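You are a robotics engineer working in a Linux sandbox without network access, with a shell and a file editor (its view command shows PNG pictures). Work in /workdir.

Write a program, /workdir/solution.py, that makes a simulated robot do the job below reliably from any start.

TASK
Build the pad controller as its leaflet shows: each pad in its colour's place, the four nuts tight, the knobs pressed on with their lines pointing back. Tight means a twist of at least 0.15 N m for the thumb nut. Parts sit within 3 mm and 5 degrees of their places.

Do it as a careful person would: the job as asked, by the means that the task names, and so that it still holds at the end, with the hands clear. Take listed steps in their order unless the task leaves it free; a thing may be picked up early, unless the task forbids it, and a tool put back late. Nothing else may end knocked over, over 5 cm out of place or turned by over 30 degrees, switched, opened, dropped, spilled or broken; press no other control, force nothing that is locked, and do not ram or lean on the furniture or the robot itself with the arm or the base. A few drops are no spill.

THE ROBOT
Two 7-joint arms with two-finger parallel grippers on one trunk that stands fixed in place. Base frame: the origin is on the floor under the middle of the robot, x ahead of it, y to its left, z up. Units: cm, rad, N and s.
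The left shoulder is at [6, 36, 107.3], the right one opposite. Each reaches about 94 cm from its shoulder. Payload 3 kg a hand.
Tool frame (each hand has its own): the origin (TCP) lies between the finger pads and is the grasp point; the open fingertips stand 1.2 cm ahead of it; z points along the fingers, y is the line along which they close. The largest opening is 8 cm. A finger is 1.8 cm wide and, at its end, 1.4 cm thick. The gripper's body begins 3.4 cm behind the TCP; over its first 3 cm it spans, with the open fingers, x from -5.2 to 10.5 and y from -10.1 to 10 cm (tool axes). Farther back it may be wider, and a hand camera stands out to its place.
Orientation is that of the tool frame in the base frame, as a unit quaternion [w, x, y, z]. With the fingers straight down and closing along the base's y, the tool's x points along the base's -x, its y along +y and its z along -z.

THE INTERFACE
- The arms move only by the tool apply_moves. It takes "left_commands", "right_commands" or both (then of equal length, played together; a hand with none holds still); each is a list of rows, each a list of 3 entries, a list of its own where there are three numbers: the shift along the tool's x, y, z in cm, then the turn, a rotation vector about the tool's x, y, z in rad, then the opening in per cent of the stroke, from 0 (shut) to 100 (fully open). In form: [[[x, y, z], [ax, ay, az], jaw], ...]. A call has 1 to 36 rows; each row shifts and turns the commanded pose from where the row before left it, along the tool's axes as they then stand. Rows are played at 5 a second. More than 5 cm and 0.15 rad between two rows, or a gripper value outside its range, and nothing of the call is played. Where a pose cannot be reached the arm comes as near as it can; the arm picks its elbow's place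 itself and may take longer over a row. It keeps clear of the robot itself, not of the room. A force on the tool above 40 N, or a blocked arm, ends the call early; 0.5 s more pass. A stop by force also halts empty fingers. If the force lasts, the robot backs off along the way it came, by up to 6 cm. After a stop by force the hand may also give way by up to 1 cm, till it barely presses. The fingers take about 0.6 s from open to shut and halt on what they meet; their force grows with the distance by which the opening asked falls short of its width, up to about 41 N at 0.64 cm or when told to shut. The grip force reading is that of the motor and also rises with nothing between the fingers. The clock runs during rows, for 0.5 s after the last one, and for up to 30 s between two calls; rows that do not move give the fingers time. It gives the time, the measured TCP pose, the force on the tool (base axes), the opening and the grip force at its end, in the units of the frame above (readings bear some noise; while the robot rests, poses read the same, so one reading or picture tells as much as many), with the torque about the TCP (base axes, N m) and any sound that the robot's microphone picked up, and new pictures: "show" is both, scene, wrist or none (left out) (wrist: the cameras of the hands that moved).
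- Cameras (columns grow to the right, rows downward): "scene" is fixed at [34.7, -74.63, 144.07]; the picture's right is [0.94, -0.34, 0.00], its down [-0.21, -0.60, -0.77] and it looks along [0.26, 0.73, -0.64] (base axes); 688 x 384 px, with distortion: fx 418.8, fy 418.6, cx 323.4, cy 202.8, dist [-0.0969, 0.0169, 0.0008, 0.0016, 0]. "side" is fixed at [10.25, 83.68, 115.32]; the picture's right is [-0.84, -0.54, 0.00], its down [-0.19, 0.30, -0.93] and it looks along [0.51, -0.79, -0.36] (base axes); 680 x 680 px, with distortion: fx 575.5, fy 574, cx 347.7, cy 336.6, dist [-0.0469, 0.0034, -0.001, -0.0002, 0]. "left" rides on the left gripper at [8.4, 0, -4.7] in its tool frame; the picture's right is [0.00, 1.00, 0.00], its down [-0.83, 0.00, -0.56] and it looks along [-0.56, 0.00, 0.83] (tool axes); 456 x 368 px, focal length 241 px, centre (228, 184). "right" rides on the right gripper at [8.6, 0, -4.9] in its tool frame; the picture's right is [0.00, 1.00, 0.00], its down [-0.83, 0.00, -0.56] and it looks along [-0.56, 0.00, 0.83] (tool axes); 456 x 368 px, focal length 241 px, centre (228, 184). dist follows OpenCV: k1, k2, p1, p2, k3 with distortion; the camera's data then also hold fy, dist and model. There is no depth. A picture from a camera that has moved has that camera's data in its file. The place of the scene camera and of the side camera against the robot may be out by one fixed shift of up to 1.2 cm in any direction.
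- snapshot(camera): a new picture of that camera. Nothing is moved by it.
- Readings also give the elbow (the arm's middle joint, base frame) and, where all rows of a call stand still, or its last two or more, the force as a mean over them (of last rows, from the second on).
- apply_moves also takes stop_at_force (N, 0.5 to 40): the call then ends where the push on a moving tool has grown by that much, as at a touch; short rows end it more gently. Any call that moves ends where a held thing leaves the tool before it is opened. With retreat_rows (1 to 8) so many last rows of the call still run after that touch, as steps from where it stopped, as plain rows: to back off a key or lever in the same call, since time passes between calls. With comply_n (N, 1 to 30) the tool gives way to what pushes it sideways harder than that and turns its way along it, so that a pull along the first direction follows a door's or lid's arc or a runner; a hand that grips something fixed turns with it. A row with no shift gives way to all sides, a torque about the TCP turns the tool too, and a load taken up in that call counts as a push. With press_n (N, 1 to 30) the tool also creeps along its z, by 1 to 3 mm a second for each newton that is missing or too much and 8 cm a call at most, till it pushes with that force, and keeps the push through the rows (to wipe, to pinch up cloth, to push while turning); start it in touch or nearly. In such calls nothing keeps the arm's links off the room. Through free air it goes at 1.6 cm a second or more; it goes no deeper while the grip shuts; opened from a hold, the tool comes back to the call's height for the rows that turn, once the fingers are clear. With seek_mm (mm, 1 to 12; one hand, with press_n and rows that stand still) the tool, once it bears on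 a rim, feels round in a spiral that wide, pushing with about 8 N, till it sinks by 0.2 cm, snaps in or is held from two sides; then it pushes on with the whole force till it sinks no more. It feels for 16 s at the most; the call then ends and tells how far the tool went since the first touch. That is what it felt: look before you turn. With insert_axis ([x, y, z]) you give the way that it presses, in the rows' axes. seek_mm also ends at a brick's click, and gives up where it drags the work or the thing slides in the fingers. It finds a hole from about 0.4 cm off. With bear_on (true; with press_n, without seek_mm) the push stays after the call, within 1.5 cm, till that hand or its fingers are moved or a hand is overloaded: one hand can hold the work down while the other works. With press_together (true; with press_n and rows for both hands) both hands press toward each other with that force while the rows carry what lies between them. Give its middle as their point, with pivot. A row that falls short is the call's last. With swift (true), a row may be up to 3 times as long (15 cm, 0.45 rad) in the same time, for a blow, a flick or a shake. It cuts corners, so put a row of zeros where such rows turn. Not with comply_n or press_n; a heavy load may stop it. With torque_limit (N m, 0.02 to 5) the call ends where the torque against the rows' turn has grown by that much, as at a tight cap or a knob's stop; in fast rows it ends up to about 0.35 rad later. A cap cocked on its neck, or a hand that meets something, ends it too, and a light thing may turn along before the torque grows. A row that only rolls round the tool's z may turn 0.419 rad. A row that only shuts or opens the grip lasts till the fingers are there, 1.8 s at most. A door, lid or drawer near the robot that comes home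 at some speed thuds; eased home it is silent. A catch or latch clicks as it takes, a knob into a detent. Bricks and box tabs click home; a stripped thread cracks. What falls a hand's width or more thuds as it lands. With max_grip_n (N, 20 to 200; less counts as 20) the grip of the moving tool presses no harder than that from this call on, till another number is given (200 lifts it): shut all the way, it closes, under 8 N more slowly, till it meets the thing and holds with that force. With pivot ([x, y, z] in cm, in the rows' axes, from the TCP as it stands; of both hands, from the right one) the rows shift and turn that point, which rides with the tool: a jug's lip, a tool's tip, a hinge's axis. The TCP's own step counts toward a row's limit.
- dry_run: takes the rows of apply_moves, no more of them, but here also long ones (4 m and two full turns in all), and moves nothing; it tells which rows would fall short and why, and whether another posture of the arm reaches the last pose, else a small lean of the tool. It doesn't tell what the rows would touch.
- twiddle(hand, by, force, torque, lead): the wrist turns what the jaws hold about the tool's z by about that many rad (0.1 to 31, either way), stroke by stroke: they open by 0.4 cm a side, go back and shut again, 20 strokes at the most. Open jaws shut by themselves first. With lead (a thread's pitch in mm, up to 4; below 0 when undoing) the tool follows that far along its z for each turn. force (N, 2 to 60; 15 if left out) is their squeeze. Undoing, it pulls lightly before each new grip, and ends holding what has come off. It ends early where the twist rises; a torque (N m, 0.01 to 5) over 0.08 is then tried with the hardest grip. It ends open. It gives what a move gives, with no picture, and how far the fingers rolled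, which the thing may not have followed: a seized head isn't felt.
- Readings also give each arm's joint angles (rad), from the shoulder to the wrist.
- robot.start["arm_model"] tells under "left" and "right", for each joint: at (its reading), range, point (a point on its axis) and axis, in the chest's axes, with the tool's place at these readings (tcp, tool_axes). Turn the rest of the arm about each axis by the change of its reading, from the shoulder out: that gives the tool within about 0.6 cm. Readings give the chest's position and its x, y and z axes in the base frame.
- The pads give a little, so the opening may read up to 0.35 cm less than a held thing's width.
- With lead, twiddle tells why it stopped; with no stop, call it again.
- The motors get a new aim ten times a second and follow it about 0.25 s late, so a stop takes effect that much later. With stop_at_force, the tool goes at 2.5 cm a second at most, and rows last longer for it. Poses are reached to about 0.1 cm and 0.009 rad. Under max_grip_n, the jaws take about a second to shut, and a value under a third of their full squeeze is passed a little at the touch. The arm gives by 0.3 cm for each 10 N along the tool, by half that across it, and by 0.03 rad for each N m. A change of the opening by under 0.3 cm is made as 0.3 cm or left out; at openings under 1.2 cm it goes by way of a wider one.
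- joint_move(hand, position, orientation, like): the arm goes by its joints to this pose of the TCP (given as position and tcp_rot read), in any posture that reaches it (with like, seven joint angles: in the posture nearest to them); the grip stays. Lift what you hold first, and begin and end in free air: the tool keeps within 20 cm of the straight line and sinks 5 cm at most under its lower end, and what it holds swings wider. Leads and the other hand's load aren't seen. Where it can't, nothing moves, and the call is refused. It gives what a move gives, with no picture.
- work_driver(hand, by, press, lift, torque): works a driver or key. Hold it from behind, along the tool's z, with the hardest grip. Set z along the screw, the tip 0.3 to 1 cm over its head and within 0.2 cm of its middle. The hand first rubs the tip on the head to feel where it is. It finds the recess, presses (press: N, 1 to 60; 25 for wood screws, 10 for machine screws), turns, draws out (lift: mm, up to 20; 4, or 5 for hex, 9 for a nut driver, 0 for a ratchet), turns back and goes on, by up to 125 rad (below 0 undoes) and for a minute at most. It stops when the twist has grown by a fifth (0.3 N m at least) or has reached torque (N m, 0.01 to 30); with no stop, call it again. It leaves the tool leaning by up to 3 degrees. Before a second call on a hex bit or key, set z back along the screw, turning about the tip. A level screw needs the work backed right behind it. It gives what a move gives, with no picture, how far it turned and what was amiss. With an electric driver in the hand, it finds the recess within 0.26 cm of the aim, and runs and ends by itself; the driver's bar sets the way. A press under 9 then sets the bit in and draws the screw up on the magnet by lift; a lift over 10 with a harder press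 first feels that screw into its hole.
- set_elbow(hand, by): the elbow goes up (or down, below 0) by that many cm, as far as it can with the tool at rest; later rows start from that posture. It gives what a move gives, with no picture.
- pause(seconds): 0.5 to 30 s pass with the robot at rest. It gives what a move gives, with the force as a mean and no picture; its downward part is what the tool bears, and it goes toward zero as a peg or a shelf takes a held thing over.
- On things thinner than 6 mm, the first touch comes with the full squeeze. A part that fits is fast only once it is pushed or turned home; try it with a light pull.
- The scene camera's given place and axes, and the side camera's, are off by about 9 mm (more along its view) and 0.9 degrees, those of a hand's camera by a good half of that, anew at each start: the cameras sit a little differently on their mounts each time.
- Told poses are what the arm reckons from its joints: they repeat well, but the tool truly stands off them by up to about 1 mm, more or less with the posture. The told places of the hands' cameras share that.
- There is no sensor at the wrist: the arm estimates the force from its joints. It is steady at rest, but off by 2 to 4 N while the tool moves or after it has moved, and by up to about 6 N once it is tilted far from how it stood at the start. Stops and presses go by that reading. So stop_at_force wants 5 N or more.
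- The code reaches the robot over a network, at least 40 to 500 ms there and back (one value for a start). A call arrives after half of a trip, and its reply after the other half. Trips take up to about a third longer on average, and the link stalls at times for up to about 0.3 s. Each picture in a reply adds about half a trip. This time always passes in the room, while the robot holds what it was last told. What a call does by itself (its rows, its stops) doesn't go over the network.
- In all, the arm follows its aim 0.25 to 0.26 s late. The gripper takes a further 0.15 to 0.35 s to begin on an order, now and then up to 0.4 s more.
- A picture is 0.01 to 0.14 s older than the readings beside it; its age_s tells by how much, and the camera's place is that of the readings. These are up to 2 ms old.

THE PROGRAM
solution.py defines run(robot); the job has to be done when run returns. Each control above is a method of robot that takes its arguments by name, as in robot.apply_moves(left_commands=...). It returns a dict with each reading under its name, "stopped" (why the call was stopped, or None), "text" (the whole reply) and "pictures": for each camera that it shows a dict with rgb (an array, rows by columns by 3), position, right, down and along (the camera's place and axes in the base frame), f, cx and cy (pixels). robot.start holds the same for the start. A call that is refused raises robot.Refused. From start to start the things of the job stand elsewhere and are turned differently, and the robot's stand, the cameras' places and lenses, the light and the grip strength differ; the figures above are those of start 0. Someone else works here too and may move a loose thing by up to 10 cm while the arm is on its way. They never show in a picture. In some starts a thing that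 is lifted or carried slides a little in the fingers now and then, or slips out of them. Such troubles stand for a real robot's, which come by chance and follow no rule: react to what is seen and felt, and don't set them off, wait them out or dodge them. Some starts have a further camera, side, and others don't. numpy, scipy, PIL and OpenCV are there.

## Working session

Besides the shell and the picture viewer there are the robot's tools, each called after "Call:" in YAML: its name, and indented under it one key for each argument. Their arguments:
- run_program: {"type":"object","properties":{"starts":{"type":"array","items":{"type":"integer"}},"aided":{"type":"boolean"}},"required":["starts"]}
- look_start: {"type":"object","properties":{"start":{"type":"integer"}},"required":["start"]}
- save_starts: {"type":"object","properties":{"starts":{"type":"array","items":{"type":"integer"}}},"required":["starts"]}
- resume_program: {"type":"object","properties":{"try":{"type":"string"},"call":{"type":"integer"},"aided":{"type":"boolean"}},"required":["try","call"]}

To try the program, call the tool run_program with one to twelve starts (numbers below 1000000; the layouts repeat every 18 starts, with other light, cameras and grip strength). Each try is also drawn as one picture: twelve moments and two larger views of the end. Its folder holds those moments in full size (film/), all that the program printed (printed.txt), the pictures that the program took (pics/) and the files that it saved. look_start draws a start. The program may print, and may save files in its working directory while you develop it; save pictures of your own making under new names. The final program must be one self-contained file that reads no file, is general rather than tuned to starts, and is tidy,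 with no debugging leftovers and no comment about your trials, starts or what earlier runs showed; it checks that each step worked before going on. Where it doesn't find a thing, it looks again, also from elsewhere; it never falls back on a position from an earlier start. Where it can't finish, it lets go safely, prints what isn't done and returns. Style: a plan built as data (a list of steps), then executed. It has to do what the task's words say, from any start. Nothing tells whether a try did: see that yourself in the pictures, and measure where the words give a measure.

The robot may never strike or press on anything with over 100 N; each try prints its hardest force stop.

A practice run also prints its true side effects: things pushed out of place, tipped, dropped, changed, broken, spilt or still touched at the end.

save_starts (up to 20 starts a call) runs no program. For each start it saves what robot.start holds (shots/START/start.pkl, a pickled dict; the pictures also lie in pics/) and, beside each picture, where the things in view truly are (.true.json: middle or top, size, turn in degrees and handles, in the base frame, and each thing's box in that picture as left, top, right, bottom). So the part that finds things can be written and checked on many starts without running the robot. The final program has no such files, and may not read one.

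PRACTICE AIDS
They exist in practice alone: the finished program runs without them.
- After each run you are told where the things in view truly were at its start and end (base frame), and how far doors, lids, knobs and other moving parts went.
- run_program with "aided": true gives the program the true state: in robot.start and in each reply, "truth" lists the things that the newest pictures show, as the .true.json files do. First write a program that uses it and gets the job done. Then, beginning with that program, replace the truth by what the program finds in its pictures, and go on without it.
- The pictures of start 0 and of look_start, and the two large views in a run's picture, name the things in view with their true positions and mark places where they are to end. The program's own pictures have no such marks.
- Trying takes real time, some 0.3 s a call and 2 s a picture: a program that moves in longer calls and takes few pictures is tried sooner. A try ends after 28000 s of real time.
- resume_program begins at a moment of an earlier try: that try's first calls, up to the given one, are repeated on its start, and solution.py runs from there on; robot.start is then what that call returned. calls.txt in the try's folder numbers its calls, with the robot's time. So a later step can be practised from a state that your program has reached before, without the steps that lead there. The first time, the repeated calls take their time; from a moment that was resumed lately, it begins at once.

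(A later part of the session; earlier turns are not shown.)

```bash
cd /workdir; cat src/e_scene.py src/f_moves.py
```

```text
# ---------------------------------------------------------------- what is known of the table

class Scene:
    def __init__(self):
        self.poses = {}  # of base, board and plate
        self.laid = []  # the sheets that lie on the base
        self.mounted = {}  # the small parts in their places, by their places in the kit
        self.loose = []
        self.front = 0.0  # the x at which the things on the table begin
        self.bare = np.zeros(BENCH.places.shape[:2], bool)  # where the table was last seen to be empty
        self.ceiling = np.full(self.bare.shape, 28.0)  # the height that things are known to stay under

    def set_pose(self, name, pose):
        """Takes note of a pose, and moves along what is assembled with that thing."""
        assembly = ["base", *self.laid]
        if name in assembly:
            change = pose @ inverse(self.poses[name])
            change = level_pose(*(pose[:2, 3] - turn([0, 0, yaw_of(change)])[:2, :2] @ self.poses[name][:2, 3]), 0,
                                yaw_of(change))
            self.poses.update({other: change @ self.poses[other] for other in assembly})
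            for part in self.mounted.values():
                part.pose = change @ part.pose
        else:
            self.poses[name] = pose

    def seat_of(self, name):
        return moved(self.poses["base"], [0, 0, SEAT[name]])

    def solids(self, without=None):
        """The base and the sheets as convex solids."""
        return [carry(pose, box(middle, half, -FLOOR_HEIGHT if name == "base" else -0.2, top))
                for name, pose in self.poses.items() if name != without for middle, half, top in BLOCKS[name]]

    def mounted_solids(self, margin=0.0):
        return [part.solid(margin) for part in self.mounted.values()]

    def ground(self, place):
        """The height at which a small part would lie at this place."""
        return max([TABLE] + [pose[2, 3] for name, pose in self.poses.items()
                              if (abs(carry(inverse(pose), [*place[:2], pose[2, 3]])[:2]) < SHEET).all()])

    def is_on_base(self, place, margin=0.0):
        return (abs(carry(inverse(self.poses["base"]), place)[:2]) < np.add(SHEET, margin)).all()

    def sightings(self, picture):
        """The loose parts that the picture shows in full, taken to stand upright."""
        free = (picture.free() > 0) & ~picture.cover(self.mounted_solids(0.15))
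        known = picture.shows("wood", "brass", "orange") | picture.cover(self.solids())
        rim = grown(picture.free() == 0, 3)
        for name, mask in part_masks(picture).items():
            for contour in cv2.findContours(np.uint8(mask & free), cv2.RETR_EXTERNAL, cv2.CHAIN_APPROX_NONE)[0]:
                pixels, kind = contour[:, 0] + 0.5, KINDS[name]
                if len(pixels) < 16 or cv2.contourArea(contour) < 0.75 * cv2.contourArea(cv2.convexHull(contour)):
                    continue
                ground = self.ground(picture.on_level(pixels.mean(axis=0), TABLE + 2))
                outline = np.float32(picture.on_level(pixels, ground + 0.55 * kind.height)[:, :2])
                (x, y), sizes, angle = cv2.minAreaRect(outline)
                if not (kind.areas[0] < cv2.contourArea(outline) < kind.areas[1] and max(sizes) < 2.6 * min(sizes)):
                    continue
                inside = cv2.fillPoly(np.zeros(mask.shape, np.uint8), [contour], 1) > 0
                if not rim[inside].any() and known[grown(inside, 13) & ~grown(inside, 7)].mean() > 0.5:
                    found = fit_part(Part(name, level_pose(x, y, ground, np.radians(angle))), [picture], (4, 3, 2, 1.5))
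                    holed = name in PADS and not mask[~grown(~inside, 9)].all()
                    yield Part(name, found.pose, int(found.share < 0.6) + int(found.share < 0.3) + int(holed))

    def note(self, pictures, first=False):
        """Brings the loose parts and the maps up to date. But at first, a part that turns up anew is in doubt."""
        fresh, bare, in_view = [], False, False
        for picture in pictures:
            parts = list(self.sightings(picture))
            fresh += [(100 * part.doubts + np.linalg.norm(part.place - picture.eye[:3, 3]), part) for part in parts]
            free, low = picture.free(), picture.shows("wood", "brass", "orange") & ~picture.woodwork
            solids = self.solids() + self.mounted_solids(0.4) + [part.solid(0.4) for part in parts]
            low = free * ~grown(opened(~(low | grown(picture.cover(solids), 7)), 3), 3)
            for height in (7.0, 3.5):
                self.ceiling[(sample(low, BENCH.pixels(picture, TABLE + height)) > 0) & (self.ceiling > height)] = height
            pixels = BENCH.pixels(picture, TABLE + 0.6)
            near = np.linalg.norm(BENCH.places - picture.eye[:2, 3], axis=-1) < picture.eye[2, 3] - TABLE
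            in_view |= near & (sample(free, pixels) > 0)
            bare |= near & (sample((picture.shows("wood") & ~picture.woodwork) * free, pixels) > 0)
        self.bare = np.where(in_view, ~opened(~bare, 2), self.bare)
        inner, earlier, self.loose = BENCH.clearance(~in_view), [] if first else self.loose, []
        for _, part in sorted(fresh, key=lambda pair: pair[0]):
            if not any(part.is_near(other, 1.7) for other in self.loose):
                known = next((other for other in earlier if part.is_near(other, 1.7 if other.doubts else 0.7)), None)
                if known is None:
                    part.doubts += not first
                elif part.doubts == 0 or known.doubts:
                    known.pose = part.pose
                self.loose.append(known or part)
        self.loose += [part for part in earlier if BENCH.read(inner, part.place) < 3.5
                       and not any(part.is_near(other, 1.7) for other in self.loose)]

    def relief(self, without=None):
        """How high things stand, leaving out one part or sheet."""
        heights = np.where(self.bare, 0, TRESTLE_HEIGHT)
        if isinstance(without, Part):
            heights[BENCH.outline(without.solid(0.45))] = 0
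        parts = [part for part in [*self.loose, *self.mounted.values()] if part is not without and not part.doubts]
        for solid in self.solids(without) + [part.solid() for part in parts]:
            heights = np.maximum(heights, BENCH.outline(solid) * (solid[:, 2].max() - TABLE))
        for under, height in ((3.5, 7.0), (7.0, 28.0)):
            heights[opened(self.ceiling > under, 6) & (BENCH.places[..., 0] > self.front)] = height
        return Relief(heights)


class Relief:
    def __init__(self, heights):
        self.heights, self.distances = heights, {}

    def clearance(self, points):
        """For each point, how far it is from anything that reaches its height; below 0 inside."""
        heights = points[..., 2] - TABLE
        levels = np.floor(np.clip(heights, 0, 7) / 0.25) * 0.25
        clearance = np.where(heights < 0.1, 3 * (heights - 0.6), 99.0)
        for level in np.unique(levels):
            if level not in self.distances:
                taken = self.heights > level
                self.distances[level] = BENCH.clearance(taken) - BENCH.clearance(~taken) - BENCH.step / 2
            here = (levels == level) & (heights < self.heights.max())
            clearance[here] = np.minimum(clearance[here], BENCH.read(self.distances[level], points[here]))
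        return clearance

    def crowding(self, poses, opening, load=None, headroom=0.0):
        """For each tool pose, by how many cm the gripper and its load come nearer to things than they should."""
        flank = [(0, TIP), (1.4, TIP), (1.5, 0.2), (1.6, -0.9), (2.3, -2.2)]
        fingers = [(x, side * (opening / 2 + out), z) for x in (-0.9, 0, 0.9) for side in (-1, 1) for out, z in flank]
        bar = corners((-5, -1, 3.5), np.linspace(-10, 10, 9), (-3.4, -10))
        body = np.vstack([bar, corners((6, 8.5, 10.5), (-2, 2), (-3.4, -7.5)), corners((-5, 5), (-5, 5), (-17, -26))])
        groups = [(fingers, 0.6, 0), (body, 1.8, 0.5)] + ([] if load is None else [(load, 0.6, 0)])
        return np.maximum(0, np.max([
            margin - self.clearance(np.stack([carry(pose, points) for pose in poses]) - [0, 0, sag + headroom]).min(1)
            for points, margin, sag in groups], axis=0))


# ---------------------------------------------------------------- looking, fetching and carrying

Choice = namedtuple("Choice", "cost pose opening")
SURVEY = [(55, 42, -0.45), (55, 12, -0.45), (68, 12, 0), (70, 42, 0)]  # x, y (towards the hand's side) and lean
LEANS = (0, 0.15, 0.3, 0.38, -0.15, -0.3, -0.45, -0.6, -0.75)  # below 0, the camera is on the upper side
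SECOND_SURVEY = [(47, 27, -0.5), (58, -3, -0.3), (74, 27, 0.1), (62, 55, -0.3)]


def load_solid(load):
    """Points of what a hand holds, in the tool's frame."""
    if load.name in KINDS:
        return Part(load.name, load.pose).solid()
    return carry(load.pose, corners(*(np.linspace(-half, half, 9) for half in SHEET), (-0.2,)))


def grips(part, tips):
    """Ways to take a part with the fingertips that high over what it lies on; the nearer to its axis, the better."""
    kind, axis, ground = KINDS[part.name], part.pose[:3, 2], part.solid()[:, 2].min()
    upward = axis / axis[2] if abs(axis[2]) > 0.6 else np.array([0, 0, 1])
    spins = around(4 if part.name in PADS else 24 if part.upright else 48)
    ways = -np.stack([np.cos(spins), np.sin(spins)], axis=1) @ part.pose[:3, :2].T
    for (spin, way), lean, room, raised in product(zip(spins, ways), LEANS, (1.7, 0.9), (0, 0.4)):
        if abs(way[2]) < abs(ways[:, 2]).min() + 0.03:
            height = ground + min(tips + raised, kind.height - 0.65) + 0.55 * np.cos(lean) + 0.9 * abs(np.sin(lean))
            pose = tool_pose(part.place + max(0, height - part.place[2]) * upward, np.arctan2(-way[0], way[1]), lean)
            slant = np.arccos(np.clip(-pose[:3, 2] @ axis, -1, 1))
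            if part.upright:
                askew = abs(wrap(spin)) if part.name == "knob" else 0
                cost = (3 + slant if lean else 0) + (2 if askew > 0.3 else askew)
            else:
                cost = 4 * slant
            yield Choice(cost + 0.5 * (room < 1) + 2 * raised, nudged(pose, [0, 0, 0.55 - TIP, 0, 0, 0]), kind.width + room)


class Worker:
    def __init__(self, robot):
        self.hands = [Hand(robot, "left"), Hand(robot, "right")]
        self.scene = Scene()
        self.safe = None  # where parts may be set down
        self.kept_clear = np.zeros(BENCH.places.shape[:2], bool)

    def other(self, hand):
        return self.hands[1 - self.hands.index(hand)]

    def nearest_hand(self, place):
        return min(self.hands, key=lambda hand: apart(hand.shoulder, place))

    def choose(self, hand, choices, relief=None):
        """Of the choices, the cheapest once strain, crowding and the wrist's turn are counted in."""
        relief, yaw = relief or self.scene.relief(), hand.split(hand.aim)[6]
        best = Choice(np.inf, None, None)
        for choice in sorted(choices, key=lambda choice: choice.cost):
            if choice.cost >= best.cost:
                break
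            cost = choice.cost + 10 * hand.strain(choice.pose) + 0.03 * abs(hand.split(choice.pose)[6] - yaw)
            if cost < best.cost:
                cost += 3 * relief.crowding([choice.pose], choice.opening)[0]
                best = min(best, choice._replace(cost=cost), key=lambda choice: choice.cost)
        return best

    def travel(self, hand, goal, alone=True):
        """Goes to the goal by the lowest way that is clear, once the other hand has made room."""
        if alone:
            self.park(self.other(hand))
        relief = self.scene.relief(hand.load and hand.load.name)
        start, load, best = hand.aim, hand.load and load_solid(hand.load), (np.inf, None)
        for lift, bend in product((0, 1.5, 3, 5, 8, 30), (0, 9, 18)):
            cost = 0.03 * lift + 0.01 * bend
            if cost < best[0]:
                low = max(start[2, 3], goal[2, 3])
                top = max(low, min(low + lift, TABLE + 31))
                route = [moved(pose, [-back, 0, top - pose[2, 3]])
                         for pose, back in ((start, 0), (hand.between(start, goal, 0.5), bend), (goal, 0))] + [goal]
                way = list(hand.way(route, 1.5))
                cost += (relief.crowding(way, max(hand.jaw, hand.width), load, 0.7) ** 2).sum()
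                cost += sum(max(0, hand.strain(pose) - 2) for pose in way[::4])
                best = min(best, (cost, route), key=lambda pair: pair[0])
        hand.go(*best[1], step=2.5 if hand.load else 3.5)

    def park(self, hand):
        if np.linalg.norm(hand.miss(hand.home)[:3]) > 2:
            self.travel(hand, hand.home, alone=False)

    def look(self, hand, target, distance=24, lean=-0.6, yaw=None):
        """A picture of the target, from straight above unless another lean is asked for or needed."""
        hand.jaw, firm = 8.0, 0.1 if yaw is None else 1.0
        yaw = hand.split(hand.aim)[6] if yaw is None else yaw
        views = [Choice(firm * abs(wrap(turned)) + 4 * more, view_pose(target, distance, yaw + turned, lean + more), 8)
                 for turned, more in product(around(16), (0, 0.2, 0.4, 0.6))]
        self.travel(hand, self.choose(hand, views).pose)
        return hand.picture()

    def sweep(self, views):
        """Pictures of the whole table."""
        pictures = []
        for hand in self.hands:
            self.park(self.other(hand))
            self.park(hand)
            hand.jaw = 8.0
            for x, y, lean in views:
                hand.go(tool_pose([x, y * hand.side, TABLE + 30], 0, lean))
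                pictures.append(hand.picture())
            hand.go(hand.home)
        return pictures

    def choose_part(self, name, target):
        """The part of that name which is best taken to the target, and the hand for it."""
        def cost(pair):
            hand, part = pair
            detour = 25 * (not hand.reaches(part.pose[:3, 3])) + 12 * (not hand.reaches(target))
            return (detour + 100 * part.doubts + apart(part.place, target) + 0.05 * apart(hand.pose[:3, 3], part.place)
                    + 2 * max(0, apart(hand.shoulder, part.place) - 76))

        for views, doubts in ((None, 1), (SURVEY, 2), (SECOND_SURVEY, 4)):
            if views:
                self.scene.note(self.sweep(views))
            parts = [part for part in self.scene.loose if part.name == name and part.doubts <= doubts
                     and BENCH.read(BENCH.clearance(self.safe), part.place) < 18]
            if parts:
                return min(product(self.hands, parts), key=cost)
        raise Trouble(f"no {name} is to be found")

    def examine(self, hand, part):
        """Looks at a part from above, and from more sides if it is in doubt; whether it is there."""
        scene = self.scene
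        pictures, earlier = [self.look(hand, part.place)], scene.loose
        scene.note(pictures)
        if part not in scene.loose:
            for other in scene.loose:
                if other not in earlier and other.is_near(part, 12):
                    other.doubts = max(1, other.doubts - 1)
            return False
        if part.doubts or fit_part(part, pictures).share < 0.6:
            yaw = hand.easy_yaw(part.place)
            pictures += [self.look(hand, part.place, 18, 0, yaw + turned) for turned in (-2.0, 0, 2.0)]
            found = fit_any_way(part, pictures, scene.ground(part.place))
            if found.share < 0.55:
                scene.loose.remove(part)
                return False
            part.pose, part.doubts = found.pose, 1
            if part.upright and abs(found.pose[2, 3] - TABLE) < 0.2:
                part.pose, part.doubts = level_pose(*found.pose[:2, 3], TABLE, yaw_of(found.pose)), 0
        return True

    def pick(self, hand, part, tips=0.4):
        grip = self.choose(hand, grips(part, tips if part.upright else 0.25), self.scene.relief(part))
        hand.jaw = grip.opening
        self.travel(hand, nudged(grip.pose, [0, 0, -3.5, 0, 0, 0]))
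        found = fit_part(part, [hand.picture()], (8, 6, 4, 3, 2))
        seen = Part(part.name, found.pose)
        if found.share < 0.45 or not part.is_near(seen, 0.7):
            part.doubts = 1
            raise Trouble(f"the {part.name} isn't as it was seen")
        turned = wrap(yaw_of(found.pose) - yaw_of(part.pose)) * (part.upright and part.name != "nut")
        pose, part.pose = swung(grip.pose, np.r_[seen.place - part.place, 0, 0, turned]), found.pose
        hand.go(nudged(pose, [0, 0, -2.2, 0, 0, 0]), step=1.5)
        if not hand.play(pose, step=0.5, rest=1, stop_at_force=12):
            hand.release(hand.jaw)
            part.doubts = 1
            raise Trouble(f"the fingers met something beside the {part.name}")
        hand.set_jaw(0, max_grip_n=20 if part.name in PADS else 200)
        if abs(hand.width - KINDS[part.name].width) > (0.5 if part.doubts else 0.3):
            hand.release(grip.opening)
            part.doubts = 1
            raise Trouble(f"the fingers didn't close on the {part.name}")
        self.scene.loose.remove(part)
        held = inverse(pose) @ part.pose
        held[[0, 2], 3] = (inverse(hand.pose) @ part.pose)[[0, 2], 3]
        hand.load = Load(part.name, held, hand.width)
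        hand.go(moved(hand.aim, [0, 0, 1]), step=0.5, rest=0)

    def free_spot(self, hand, receiver):
        """A place on the table with room for the fingers, near the hand and best within the receiver's reach."""
        room = BENCH.clearance((self.scene.relief().heights > 0) | self.kept_clear)
        costs = np.linalg.norm(BENCH.places - hand.pose[:2, 3], axis=-1) + 25 * np.maximum(0, 4.6 - room)
        costs += 4 * np.maximum(0, 13 - BENCH.clearance(self.scene.relief().heights > 4)) + 1000 * ~self.safe
        for arm, weight in ((hand, 30), (receiver, 8), (self.other(receiver), 0.5)):
            costs += weight * np.maximum(0, np.linalg.norm(BENCH.places - arm.shoulder[:2], axis=-1) - 74.5)
        return np.r_[BENCH.places.reshape(-1, 2)[costs.argmin()], TABLE]

    def set_aside(self, hand, receiver):
        """Puts the part that the hand holds on the table, as upright as can be, and so that the receiver can take it."""
        spot, load = self.free_spot(hand, receiver), hand.load
        lowest = np.vstack([load_solid(load), corners((-0.9, 0.9), (-2.4, 2.4), (TIP + 0.15,))])
        choices = []
        for yaw, lean in product(around(24), LEANS):
            pose = tool_pose(spot, yaw, lean)
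            part = Part(load.name, pose @ load.pose)
            awkward = load.name == "knob" and abs(wrap(yaw_of(part.pose) + np.pi / 2 - receiver.easy_yaw(spot))) > 2.2
            pose = moved(pose, [*(spot - part.place)[:2], TABLE - carry(pose, lowest)[:, 2].min()])
            choices.append(Choice(8 * tilt_of(part.pose) + awkward, pose, hand.width + 1))
        pose = self.choose(hand, choices).pose
        self.travel(hand, moved(pose, [0, 0, 1.6]))
        hand.lower(moved(pose, [0, 0, -0.1]), 0.35)
        part = Part(load.name, hand.pose @ load.pose)
        yaw, doubts = yaw_of(part.pose), int(tilt_of(part.pose) > 0.1)
        self.scene.loose.append(Part(load.name, level_pose(*spot, yaw), doubts))
        hand.release(hand.width + 1)

    def fetch(self, name, target, tips=0.4):
        """Takes up a part in a grip that suits the target, setting it down on the way where that is needed."""
        for _ in range(14):
            hand, part = self.choose_part(name, target)
            if not self.examine(hand, part):
                continue
            self.pick(hand, part, tips if hand.reaches(target) else 0.4)
            held = hand.load.pose
            if hand.reaches(target) and not part.doubts and held[2, 2] < -0.995 and (name != "knob" or held[0, 1] < -0.95):
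                return hand
            self.set_aside(hand, hand if hand.reaches(target) else self.other(hand))
        raise Trouble(f"no {name} could be taken up as it is needed")

    def retrieve(self, hand, name, place):
        """Looks for a part that has fallen near this place, and takes it off the controller if it lies there."""
        scene, tried = self.scene, [part for part in self.scene.loose if not part.doubts]
        for distance, lean, yaw in ((26, -0.6, None), (26, -0.1, 1.5), (26, -0.1, -1.5)):
            scene.note([self.look(hand, [*place[:2], TABLE + 2], distance, lean, yaw and hand.easy_yaw(place) + yaw)])
            parts = [part for part in scene.loose if part.name == name and part not in tried]
            for part in sorted(parts, key=lambda part: 10 * part.doubts + apart(part.place, place))[:3]:
                tried.append(part)
                if self.examine(hand, part):
                    if scene.is_on_base(part.place, 2):
                        self.pick(hand, part)
                        self.set_aside(hand, hand)
                    return
```

```bash
cd /workdir; cat src/g_job.py
```

```text
# ---------------------------------------------------------------- the steps of the job

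class Builder(Worker):
    def __init__(self, robot):
        super().__init__(robot)
        self.done = set()  # the goals of the plan that have been reached
        self.overview = []  # the first pictures
        self.order = None  # the pads' colours, pocket by pocket
        self.trestles = {}  # where the sheets lay at first
        self.fallen = []  # the small parts that have been lost, where they were last known
        self.stray = set()  # the sheets that have been let go where they don't belong

    def survey(self, _):
        """Finds everything, and learns how the hands' cameras sit."""
        scene, pictures = self.scene, []
        for hand in self.hands:
            hand.go(moved(hand.aim, [0, 0, max(0, hand.home[2, 3] - hand.aim[2, 3])]), hand.home)
        for views in (SURVEY, SECOND_SURVEY):
            pictures += self.sweep(views)
            for hand in self.hands:
                hand.lens.gains = white_balance([picture for picture in pictures if picture.lens is hand.lens])
            heights = {"base": FLOOR_HEIGHT, **{name: TRESTLE_HEIGHT + THICKNESS[name] for name in THICKNESS}}
            matches = {name: match_stencil(name, pictures, TABLE + height) for name, height in heights.items()}
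            if min(score for _, score in matches.values()) > 0.55:
                break
        else:
            raise Trouble("base, board and plate aren't all to be found")
        scene.poses = {name: pose for name, (pose, _) in matches.items()}
        self.take_stock(pictures)
        for hand in self.hands:
            pictures.append(self.calibrate(hand, pictures))
        base = fit(SHAPES["base"], scene.poses["base"], pictures, LEVEL, (6, 4, 3, 2), tone=hues).pose
        scene.poses["base"] = facing_front(base, pictures)
        self.take_stock(pictures)
        self.overview, self.trestles = pictures, {name: scene.poses[name] for name in THICKNESS}

    def take_stock(self, pictures):
        scene = self.scene
        scene.ceiling[:] = 28
        scene.note(pictures, first=True)
        scene.loose = [part for part in scene.loose if scene.ground(part.place) == TABLE]
        places = np.vstack([part.place for part in scene.loose if not part.doubts] + scene.solids())
        self.safe, scene.front = BENCH.outline(places), places[:, 0].min()

    def calibrate(self, hand, earlier):
        """Fits the camera's place on its mount, and the table's height, on the sheet that lies nearest."""
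        name = min(THICKNESS, key=lambda name: apart(self.scene.poses[name][:3, 3], hand.shoulder))
        for _ in range(3):
            pictures = [self.look(hand, self.scene.poses[name][:3, 3], 27, -0.45, -1.2 * hand.side)]
            pose = match_stencil(name, pictures, self.scene.poses[name][2, 3])[0]
            self.scene.poses[name] = pose = fit(SHAPES[name], pose, pictures, LEVEL, (10, 8, 6, 4)).pose
            for yaw in (-3.0, -1.5, 0.0):
                self.travel(hand, tool_pose(pose[:3, 3] + [0, 0, 6], yaw * hand.side))
                pictures.append(hand.picture())
            hand.lens.error = np.zeros(6)
            found = fit(SHAPES[name], pose, pictures, UPRIGHT, (16, 12, 10, 8, 6, 4, 3, 2, 1.5), calibrate=True)
            if found.share > 0.8:
                rise = TABLE + TRESTLE_HEIGHT + THICKNESS[name] - found.pose[2, 3]
                self.scene.poses[name] = moved(found.pose, [0, 0, rise])
                hand.rise, hand.aim = hand.rise + rise, moved(hand.aim, [0, 0, rise])
                for picture in earlier + pictures:
                    picture.tool = moved(picture.tool, [0, 0, rise * (picture.lens is hand.lens)])
                return pictures[0]
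        raise Trouble(f"the {hand.name} camera couldn't be calibrated")

    def read_leaflet(self, _):
        base = self.scene.poses["base"]
        votes = Counter(order for picture in self.overview for order in leaflet_orders(picture, base))
        for x, y in product((6, -6, 16, -16), (15, 22)):
            if votes and votes.most_common(1)[0][1] >= max(2, 0.7 * votes.total()):
                self.order = votes.most_common(1)[0][0]
                return
            target = carry(base, [x, y, 2])
            votes.update(leaflet_orders(self.look(self.nearest_hand(target), target, 27, 0, yaw_of(base) + np.pi / 2), base))
        raise Trouble("the leaflet can't be read")

    def measure(self, hand):
        """Measures where the base and what lies on it stand, as this hand sees it."""
        scene = self.scene
        name = ["base", *scene.laid][-1]
        for _ in range(2):
            pose = scene.poses[name]
            pictures = [self.look(hand, pose[:3, 3], 23, -0.15, yaw_of(pose) + np.pi / 2 + yaw) for yaw in (-0.7, 0, 0.7)]
            hidden, tone = scene.mounted_solids(), hues if name == "base" else np.asarray
            found = fit(SHAPES[name], pose, pictures, LEVEL, (8, 6, 4, 3, 2), hidden, tone=tone)
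            if found.share > 0.6:
                scene.set_pose(name, found.pose)
                if name != "plate":
                    studs = fit(stud_shape(1.1, 2.1), moved(found.pose, [0, 0, -SEAT.get(name, 0)]), pictures, LEVEL,
                                (3, 2, 1.5), tone=dimmed)
                    scene.poses["base"] = studs.pose if studs.share > 0.6 else scene.poses["base"]
                return pictures
            match = match_stencil(name, pictures, pose[2, 3])[0]
            scene.set_pose(name, level_pose(*match[:3, 3], yaw_of(pose) + wrap(yaw_of(match) - yaw_of(pose), np.pi)))
        raise Trouble(f"the {name} isn't to be found")

    def within_reach(self, base, spare):
        """Whether each part can be fitted by a hand if the base stands there."""
        scene = self.scene
        carriers = [self.nearest_hand(scene.poses[name][:3, 3]) for name in THICKNESS if name not in scene.laid]
        places = carry(base, [(*spot, 1) for spot in STUDS + SHAFTS + POCKETS])
        room = BENCH.read(BENCH.clearance(scene.relief().heights > 20), places).min()
        return (all(hand.reaches(base[:3, 3], spare) for hand in carriers) and room > 8.5 + spare
                and all(any(hand.reaches(place, spare) for hand in self.hands) for place in places))

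    def draw_base(self, _):
        """Where the base stands too far off, clears the table before it and draws it near by its front studs."""
        scene = self.scene
        for _ in range(3):
            base = scene.poses["base"]
            if self.within_reach(base, 0):
                return
            pull = next((pull for pull in np.arange(1, 22, 0.5)
                         if self.within_reach(base @ level_pose(0, -pull, 0), 0.8)), 22)
            self.clear(carry(base, box((0, -pull / 2 - 1), (14.8, 8.6 + pull / 2), 0, 0)))
            self.measure(self.hands[0])
            self.drag(pull)
            self.measure(self.hands[0])
        raise Trouble("the base is out of reach")

    def clear(self, area):
        """Moves the parts that lie before the base out of this area."""
        scene, self.kept_clear = self.scene, BENCH.outline(area)
        middle, checked = carry(scene.poses["base"], [0, -12, 0]), False
        for _ in range(20):
            parts = [part for part in scene.loose if part.doubts < 2 and BENCH.read(self.kept_clear, part.solid()).any()
                     and carry(inverse(scene.poses["base"]), part.place)[1] < -6]
            if parts:
                hand, checked = self.nearest_hand(parts[0].place), False
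                if self.examine(hand, parts[0]):
                    self.pick(hand, parts[0])
                    self.set_aside(hand, hand)
            elif checked:
                return
            else:
                scene.note([self.look(self.nearest_hand(middle), middle, 30)])
                checked = True
        raise Trouble("the table before the base couldn't be cleared")

    def drag(self, pull):
        base = self.scene.poses["base"]
        holds = [base @ tool_pose([*stud, 2.4], yaw) for stud, yaw in zip(STUDS[2:], (0, np.pi))]
        for hand, hold in zip(self.hands, holds):
            hand.jaw = 3.0
            self.travel(hand, moved(hold, [0, 0, 3]), alone=hand is self.hands[0])
        try:
            for hand, hold in zip(self.hands, holds):
                if not hand.play(hold, step=0.5, rest=1, stop_at_force=12):
                    raise Trouble("the fingers met something beside a stud")
            for hand in self.hands:
                hand.set_jaw(0, max_grip_n=200)
            if any(not 0.25 < hand.width < 0.7 for hand in self.hands):
                raise Trouble("the fingers didn't close on the studs")
            for _ in range(4):
                move_together(self.hands, -pull / 4 * base[:3, 1], 0.7)
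                if any(np.linalg.norm(hand.miss(hand.aim)[:3]) > 0.5 for hand in self.hands):
                    break
            self.scene.set_pose("base", moved(base, [*(self.hands[0].pose - holds[0])[:2, 3], 0]))
        finally:
            for hand in self.hands:
                hand.release(3.0)
            self.kept_clear[:] = False

    def locate_sheet(self, hand, name):
        """Finds a sheet on its trestle or, failing that, wherever and however it lies."""
        scene, shape = self.scene, SHAPES[name]
        pictures = [self.look(hand, scene.poses[name][:3, 3], 27, -0.4)]
        found = fit(shape, scene.poses[name], pictures, LEVEL, (8, 6, 4, 3, 2))
        for _ in range(0 if found.share > 0.75 and name not in self.stray else 3):
            pose = match_stencil(name, pictures[-2:], TABLE + 2.5)[0]
            pictures = [self.look(hand, pose[:3, 3], 29, lean, hand.easy_yaw(pose[:3, 3]) + turned)
                        for lean, turned in ((-0.3, -1.2), (-0.3, 1.2), (-0.6, 0))]
            pose = match_stencil(name, pictures[-1:], TABLE + 2.5)[0]
            starts = [nudged(pose, [0, 0, rise, *tilt, 0]) for rise in (-1.5, 0, 1.5)
                      for tilt in ((0, 0), (0.2, 0), (-0.2, 0), (0, 0.12), (0, -0.12))]
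            found = max((fit(shape, start, pictures, ANY, (14, 10, 8, 6, 4, 3, 2)) for start in starts),
                        key=lambda found: found.count)
            if found.share > 0.55:
                break
        if found.share <= 0.55:
            raise Trouble(f"the {name} isn't to be found")
        scene.poses[name] = found.pose

    def pick_sheet(self, hand, name):
        """Takes a sheet by the rib between its two middle back pockets or windows."""
        scene = self.scene
        height, width = {"board": (1.23, 0.97), "plate": (0.8, 1.19)}[name]
        relief, choices = scene.relief(name), []
        for yaw in (np.pi / 2, -np.pi / 2):
            grip = tool_pose([0, 0, height], yaw)
            placed = self.choose(hand, [Choice(0, scene.seat_of(name) @ grip, 2)], relief)
            choices.append(Choice(placed.cost, scene.poses[name] @ grip, 2.25))
        grip = self.choose(hand, choices, relief)
        held, hand.jaw = inverse(grip.pose) @ scene.poses[name], grip.opening
        self.travel(hand, nudged(grip.pose, [0, 0, -3.5, 0, 0, 0]))
        found = fit(SHAPES[name], scene.poses[name], [hand.picture()], UPRIGHT, (8, 6, 4, 3, 2))
        if found.share < 0.5:
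            raise Trouble(f"the {name} isn't as it was seen")
        scene.poses[name], pose = found.pose, found.pose @ inverse(held)
        hand.settle(nudged(pose, [0, 0, height - 1.8, 0, 0, 0]), 0.1)
        hand.lower(moved(pose, [0, 0, -0.25 * (name == "board")]), 0.35)
        hand.ease_off()
        hand.set_jaw(0, max_grip_n=200)
        if abs(hand.width - width) > 0.25:
            hand.release(grip.opening)
            self.stray.add(name)
            raise Trouble(f"the fingers didn't close on the {name}")
        held[2, 3] = (inverse(hand.pose) @ found.pose)[2, 3]
        hand.load = Load(name, held, hand.width)
        self.stray.discard(name)
        hand.go(moved(hand.aim, [0, 0, 2.5 if scene.is_on_base(pose[:3, 3], 10) else 1]), step=0.3, rest=0)

    def check_sheet_in_hand(self, hand):
        picture, load = hand.picture(), hand.load
        starts = [nudged(picture.tool @ load.pose, [0, 0, -slide, 0, 0, 0]) for slide in (0, 0.4)]
        found = max((fit(SHAPES[load.name], start, [picture], ANY, (10, 7, 5, 3, 2)) for start in starts),
                    key=lambda found: found.count)
        if found.share < 0.6:
            raise Trouble(f"the {load.name} isn't in the fingers as it should be")
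        hand.load = load._replace(pose=inverse(picture.tool) @ found.pose)

    def put_back(self, hand):
        """Lays the sheet that the hand holds on its trestle."""
        name = hand.load.name
        pose = self.trestles[name] @ inverse(hand.load.pose)
        self.travel(hand, moved(pose, [0, 0, 1.5]))
        hand.lower(moved(pose, [0, 0, -0.2]), 0.35)
        self.scene.poses[name] = self.trestles[name]
        hand.release(hand.width + 0.6)

    def lay_sheet(self, name):
        scene = self.scene
        hand = self.nearest_hand(self.trestles[name][:3, 3])
        self.check_pads(list(scene.mounted), self.measure(hand))
        self.locate_sheet(hand, name)
        self.pick_sheet(hand, name)
        seat = scene.seat_of(name)
        over = 2.45 + THICKNESS[name] + SEAT["board"] * (name == "plate") - SEAT[name]
        self.travel(hand, moved(seat @ inverse(hand.load.pose), [0, 0, over + 1.0]))
        self.check_sheet_in_hand(hand)
        pose = seat @ inverse(hand.load.pose)
        hand.settle(moved(pose, [0, 0, over + 0.15]))
        if name == "plate":  # the fingertips meet the pads before it is home; it drops the rest of the way
            pose[2, 3] = scene.poses["board"][2, 3] + KINDS["red"].height + TIP
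        for radius in (0.08, 0.13, 0.18, 0.24):
            if hand.lower(moved(pose, [0, 0, -0.05])) < 0.25:
                break
            hand.wiggle(pose, radius, radius / 16)
        scene.poses[name] = hand.pose @ hand.load.pose
        self.stray.add(name)
        hand.release(hand.width + 0.6)
        pictures = [hand.picture(), self.look(hand, seat[:3, 3], 20, -0.1, yaw_of(seat) + np.pi / 2 + 0.7)]
        found = fit(SHAPES[name], seat, pictures, ANY, (12, 8, 5, 3, 2), scene.mounted_solids())
        if found.share < 0.6 or abs(carry(found.pose, box((0, 0), SHEET, 0, 0))[:, 2] - seat[2, 3]).max() > 0.3:
            raise Trouble(f"the {name} doesn't lie flat on the base")
        scene.poses[name] = level_pose(*found.pose[:2, 3], seat[2, 3], yaw_of(found.pose))
        scene.laid.append(name)
        self.stray.discard(name)

    def bring_over(self, hand, spot, height, yaws, swing=0.0):
        """Holds the part over its spot on the top sheet; returns the pose that the part is to have there."""
        scene, name = self.scene, self.scene.laid[-1]
        relief, choices = scene.relief(), []
        for yaw in yaws:
            pose = scene.poses[name] @ level_pose(*spot, 0, yaw) @ inverse(hand.load.pose)
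            ends = [nudged(pose, [0, 0, 0, 0, 0, roll]) for roll in (-swing, swing)]
            cost = 2 * relief.crowding(ends, hand.width + 0.8).sum() + 10 * max(map(hand.strain, ends)) if swing else 0
            choices.append(Choice(cost, pose, hand.width + 0.3))
        pose = self.choose(hand, choices, relief).pose
        target = inverse(scene.poses[name]) @ pose @ hand.load.pose
        self.travel(hand, moved(pose, [0, 0, height]))
        picture = hand.picture()
        self.check_in_hand(hand, picture)
        hidden = [carry(picture.tool, load_solid(hand.load)), *scene.mounted_solids()]
        found = fit(SHAPES[name], scene.poses[name], [picture], UPRIGHT, (8, 6, 4, 3, 2), hidden)
        if found.share < 0.5 or abs(found.pose[2, 3] - scene.poses[name][2, 3]) > 0.3:
            raise Trouble(f"the {name} isn't where it was")
        scene.set_pose(name, found.pose)
        return found.pose @ target

    def check_in_hand(self, hand, picture):
        """Sees how far the part has slid in the fingers, and how a knob's line points."""
        load = hand.load
        starts = [Part(load.name, moved(picture.tool @ load.pose, [0, 0, -slide])) for slide in (0, 0.3, 0.6, 0.9)]
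        found = max((fit_part(start, [picture], (4, 3, 2), (2, 5) if load.name == "knob" else (2,)) for start in starts),
                    key=lambda found: found.count)
        if found.share > 0.5:
            hand.load = load._replace(pose=inverse(picture.tool) @ found.pose)

    def fit_on(self, hand, target, over, rest):
        """Lowers the held part from a height over its target till it rests no more than that far above it."""
        hand.settle(moved(target @ inverse(hand.load.pose), [0, 0, over]))
        for radius in (0.12, 0.2, 0.3, None):
            if hand.lower(moved(target @ inverse(hand.load.pose), [0, 0, -0.1]), 0.35) < rest + 0.1:
                return
            self.check_in_hand(hand, hand.picture())
            if (hand.pose @ hand.load.pose)[2, 3] < target[2, 3] + rest:
                return
            if radius:
                hand.wiggle(target @ inverse(hand.load.pose), radius, 0.03)
        raise Trouble(f"the {hand.load.name} doesn't go into its place")

    def sits(self, part, pictures):
        """Whether the pictures show the part where it is meant to be."""
        found = fit_part(part, pictures, (5, 3, 2))
        askew = abs(wrap(yaw_of(found.pose) - yaw_of(part.pose)))
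        return found.share > 0.5 and apart(found.pose[:3, 3], part.pose[:3, 3]) < 0.25 and askew < 0.08

    def check_pads(self, pockets, pictures):
        """Makes sure that the pads' colours show where their tops should be."""
        for pocket in pockets:
            pad = self.scene.mounted[pocket]
            top = carry(pad.pose, corners(*[np.linspace(-1.25, 1.25, 11)] * 2, (1.5,)))
            shown = np.hstack([sample(np.uint8(part_masks(picture)[pad.name]), picture.project(top)[None])
                               [sample(picture.free(), picture.project(top)[None]) > 0] for picture in pictures])
            if shown.sum() < 0.88 * len(shown):
                self.fallen.append(self.scene.mounted.pop(pocket))
                self.done.discard(pocket)
                raise Trouble(f"a {pad.name} pad doesn't sit in its pocket")

    def seat_pad(self, pocket):
        scene, colour = self.scene, self.order[POCKETS.index(pocket)]
        neighbours = [np.subtract(spot, pocket) for spot in scene.mounted if apart(spot, pocket) < 5]
        hemmed_in = all(any(abs(step[axis]) > 1 for step in neighbours) for axis in (0, 1))
        hand = self.fetch(colour, carry(scene.poses["board"], [*pocket, 0]), 0.8 if hemmed_in else 0.4)
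        pad = Part(colour, self.bring_over(hand, pocket, 2.7, around(4)))
        self.fit_on(hand, pad.pose, 1.65 if neighbours else 0.9, 0.17)
        hand.release(hand.width + 0.4)
        scene.mounted[pocket] = pad
        self.check_pads([pocket], [hand.picture()])

    def screw_nut(self, stud):
        scene = self.scene
        hand = self.fetch("nut", carry(scene.poses["plate"], [*stud, 0]))
        nut = Part("nut", self.bring_over(hand, stud, 2.6, around(24), 0.9))
        self.fit_on(hand, nut.pose, 1.45, 0.75)
        hand.load = None
        for _ in range(6):
            hand.read(hand.robot.twiddle(hand=hand.name, by=20, lead=0.8, torque=0.2))
            hand.aim, hand.jaw = hand.pose, hand.width
            if "rose to the torque" in hand.reply["text"]:
                break
        else:
            raise Trouble("the nut doesn't get tight")
        scene.mounted[stud] = nut
        hand.release(3.2)
        self.sits(nut, [hand.picture()])

    def press_knob(self, shaft):
        scene = self.scene
        hand = self.fetch("knob", carry(scene.poses["plate"], [*shaft, 0]), 0.5)
        knob = Part("knob", moved(self.bring_over(hand, shaft, 2.8, [0]), [0, 0, 0.13]))
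        self.fit_on(hand, knob.pose, 1.6, 0.4)
        hand.lower(moved(knob.pose @ inverse(hand.load.pose), [0, 0, -1.2]), lag=1.0)
        hand.ease_off()
        scene.mounted[shaft] = knob
        hand.release(3.0)
        self.sits(knob, [hand.picture()])

    def recover(self):
        """Frees the hands, and sees to whatever has fallen or lies where it doesn't belong."""
        scene = self.scene
        for hand in self.hands:
            if hand.has_dropped():
                name, pose, hand.load = hand.load.name, hand.pose @ hand.load.pose, None
                if name in KINDS:
                    self.fallen.append(Part(name, pose))
                else:
                    scene.poses[name] = pose
                    self.stray.add(name)
            if hand.pose[2, 3] < TABLE + 6.5:
                hand.go(moved(hand.aim, [0, 0, np.clip(TABLE + 8 - hand.aim[2, 3], 0, 3)]), step=0.7)
            if hand.load:
                self.set_aside(hand, hand) if hand.load.name in KINDS else self.put_back(hand)
        while self.fallen:
            part = self.fallen.pop()
            self.retrieve(self.nearest_hand(part.place), part.name, part.place)
        for name in list(self.stray):
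            hand = self.nearest_hand(self.trestles[name][:3, 3])
            self.locate_sheet(hand, name)
            self.pick_sheet(hand, name)
            self.put_back(hand)


Step = namedtuple("Step", "title action goal")
PLAN = [
    Step("find the parts", Builder.survey, "survey"),
    Step("read the leaflet", Builder.read_leaflet, "leaflet"),
    Step("bring the base within reach", Builder.draw_base, "base"),
    Step("lay the board on the base", Builder.lay_sheet, "board"),
    *(Step(f"seat pad {index + 1}", Builder.seat_pad, POCKETS[index]) for index in (0, 1, 2, 3, 4, 6, 7, 5)),
    Step("lay the face plate over the pads", Builder.lay_sheet, "plate"),
    *(Step(f"tighten nut {index + 1}", Builder.screw_nut, STUDS[index]) for index in (0, 3, 1, 2)),
    *(Step(f"press on knob {index + 1}", Builder.press_knob, shaft) for index, shaft in enumerate(SHAFTS)),
]


def run(robot):
    builder, failures = Builder(robot), Counter()
    while (pending := [step for step in PLAN if step.goal not in builder.done]) and failures[pending[0].goal] < 6:
        step = pending[0]
        try:
            builder.recover()
            step.action(builder, step.goal)
            builder.done.add(step.goal)
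        except (Trouble, robot.Refused) as trouble:
            print(f"{step.title}: {trouble}")
            failures[step.goal] += 1
    for hand in builder.hands:
        builder.park(hand)
    print("Not done: " + "; ".join(step.title for step in pending) if pending else "The controller is built.")
```

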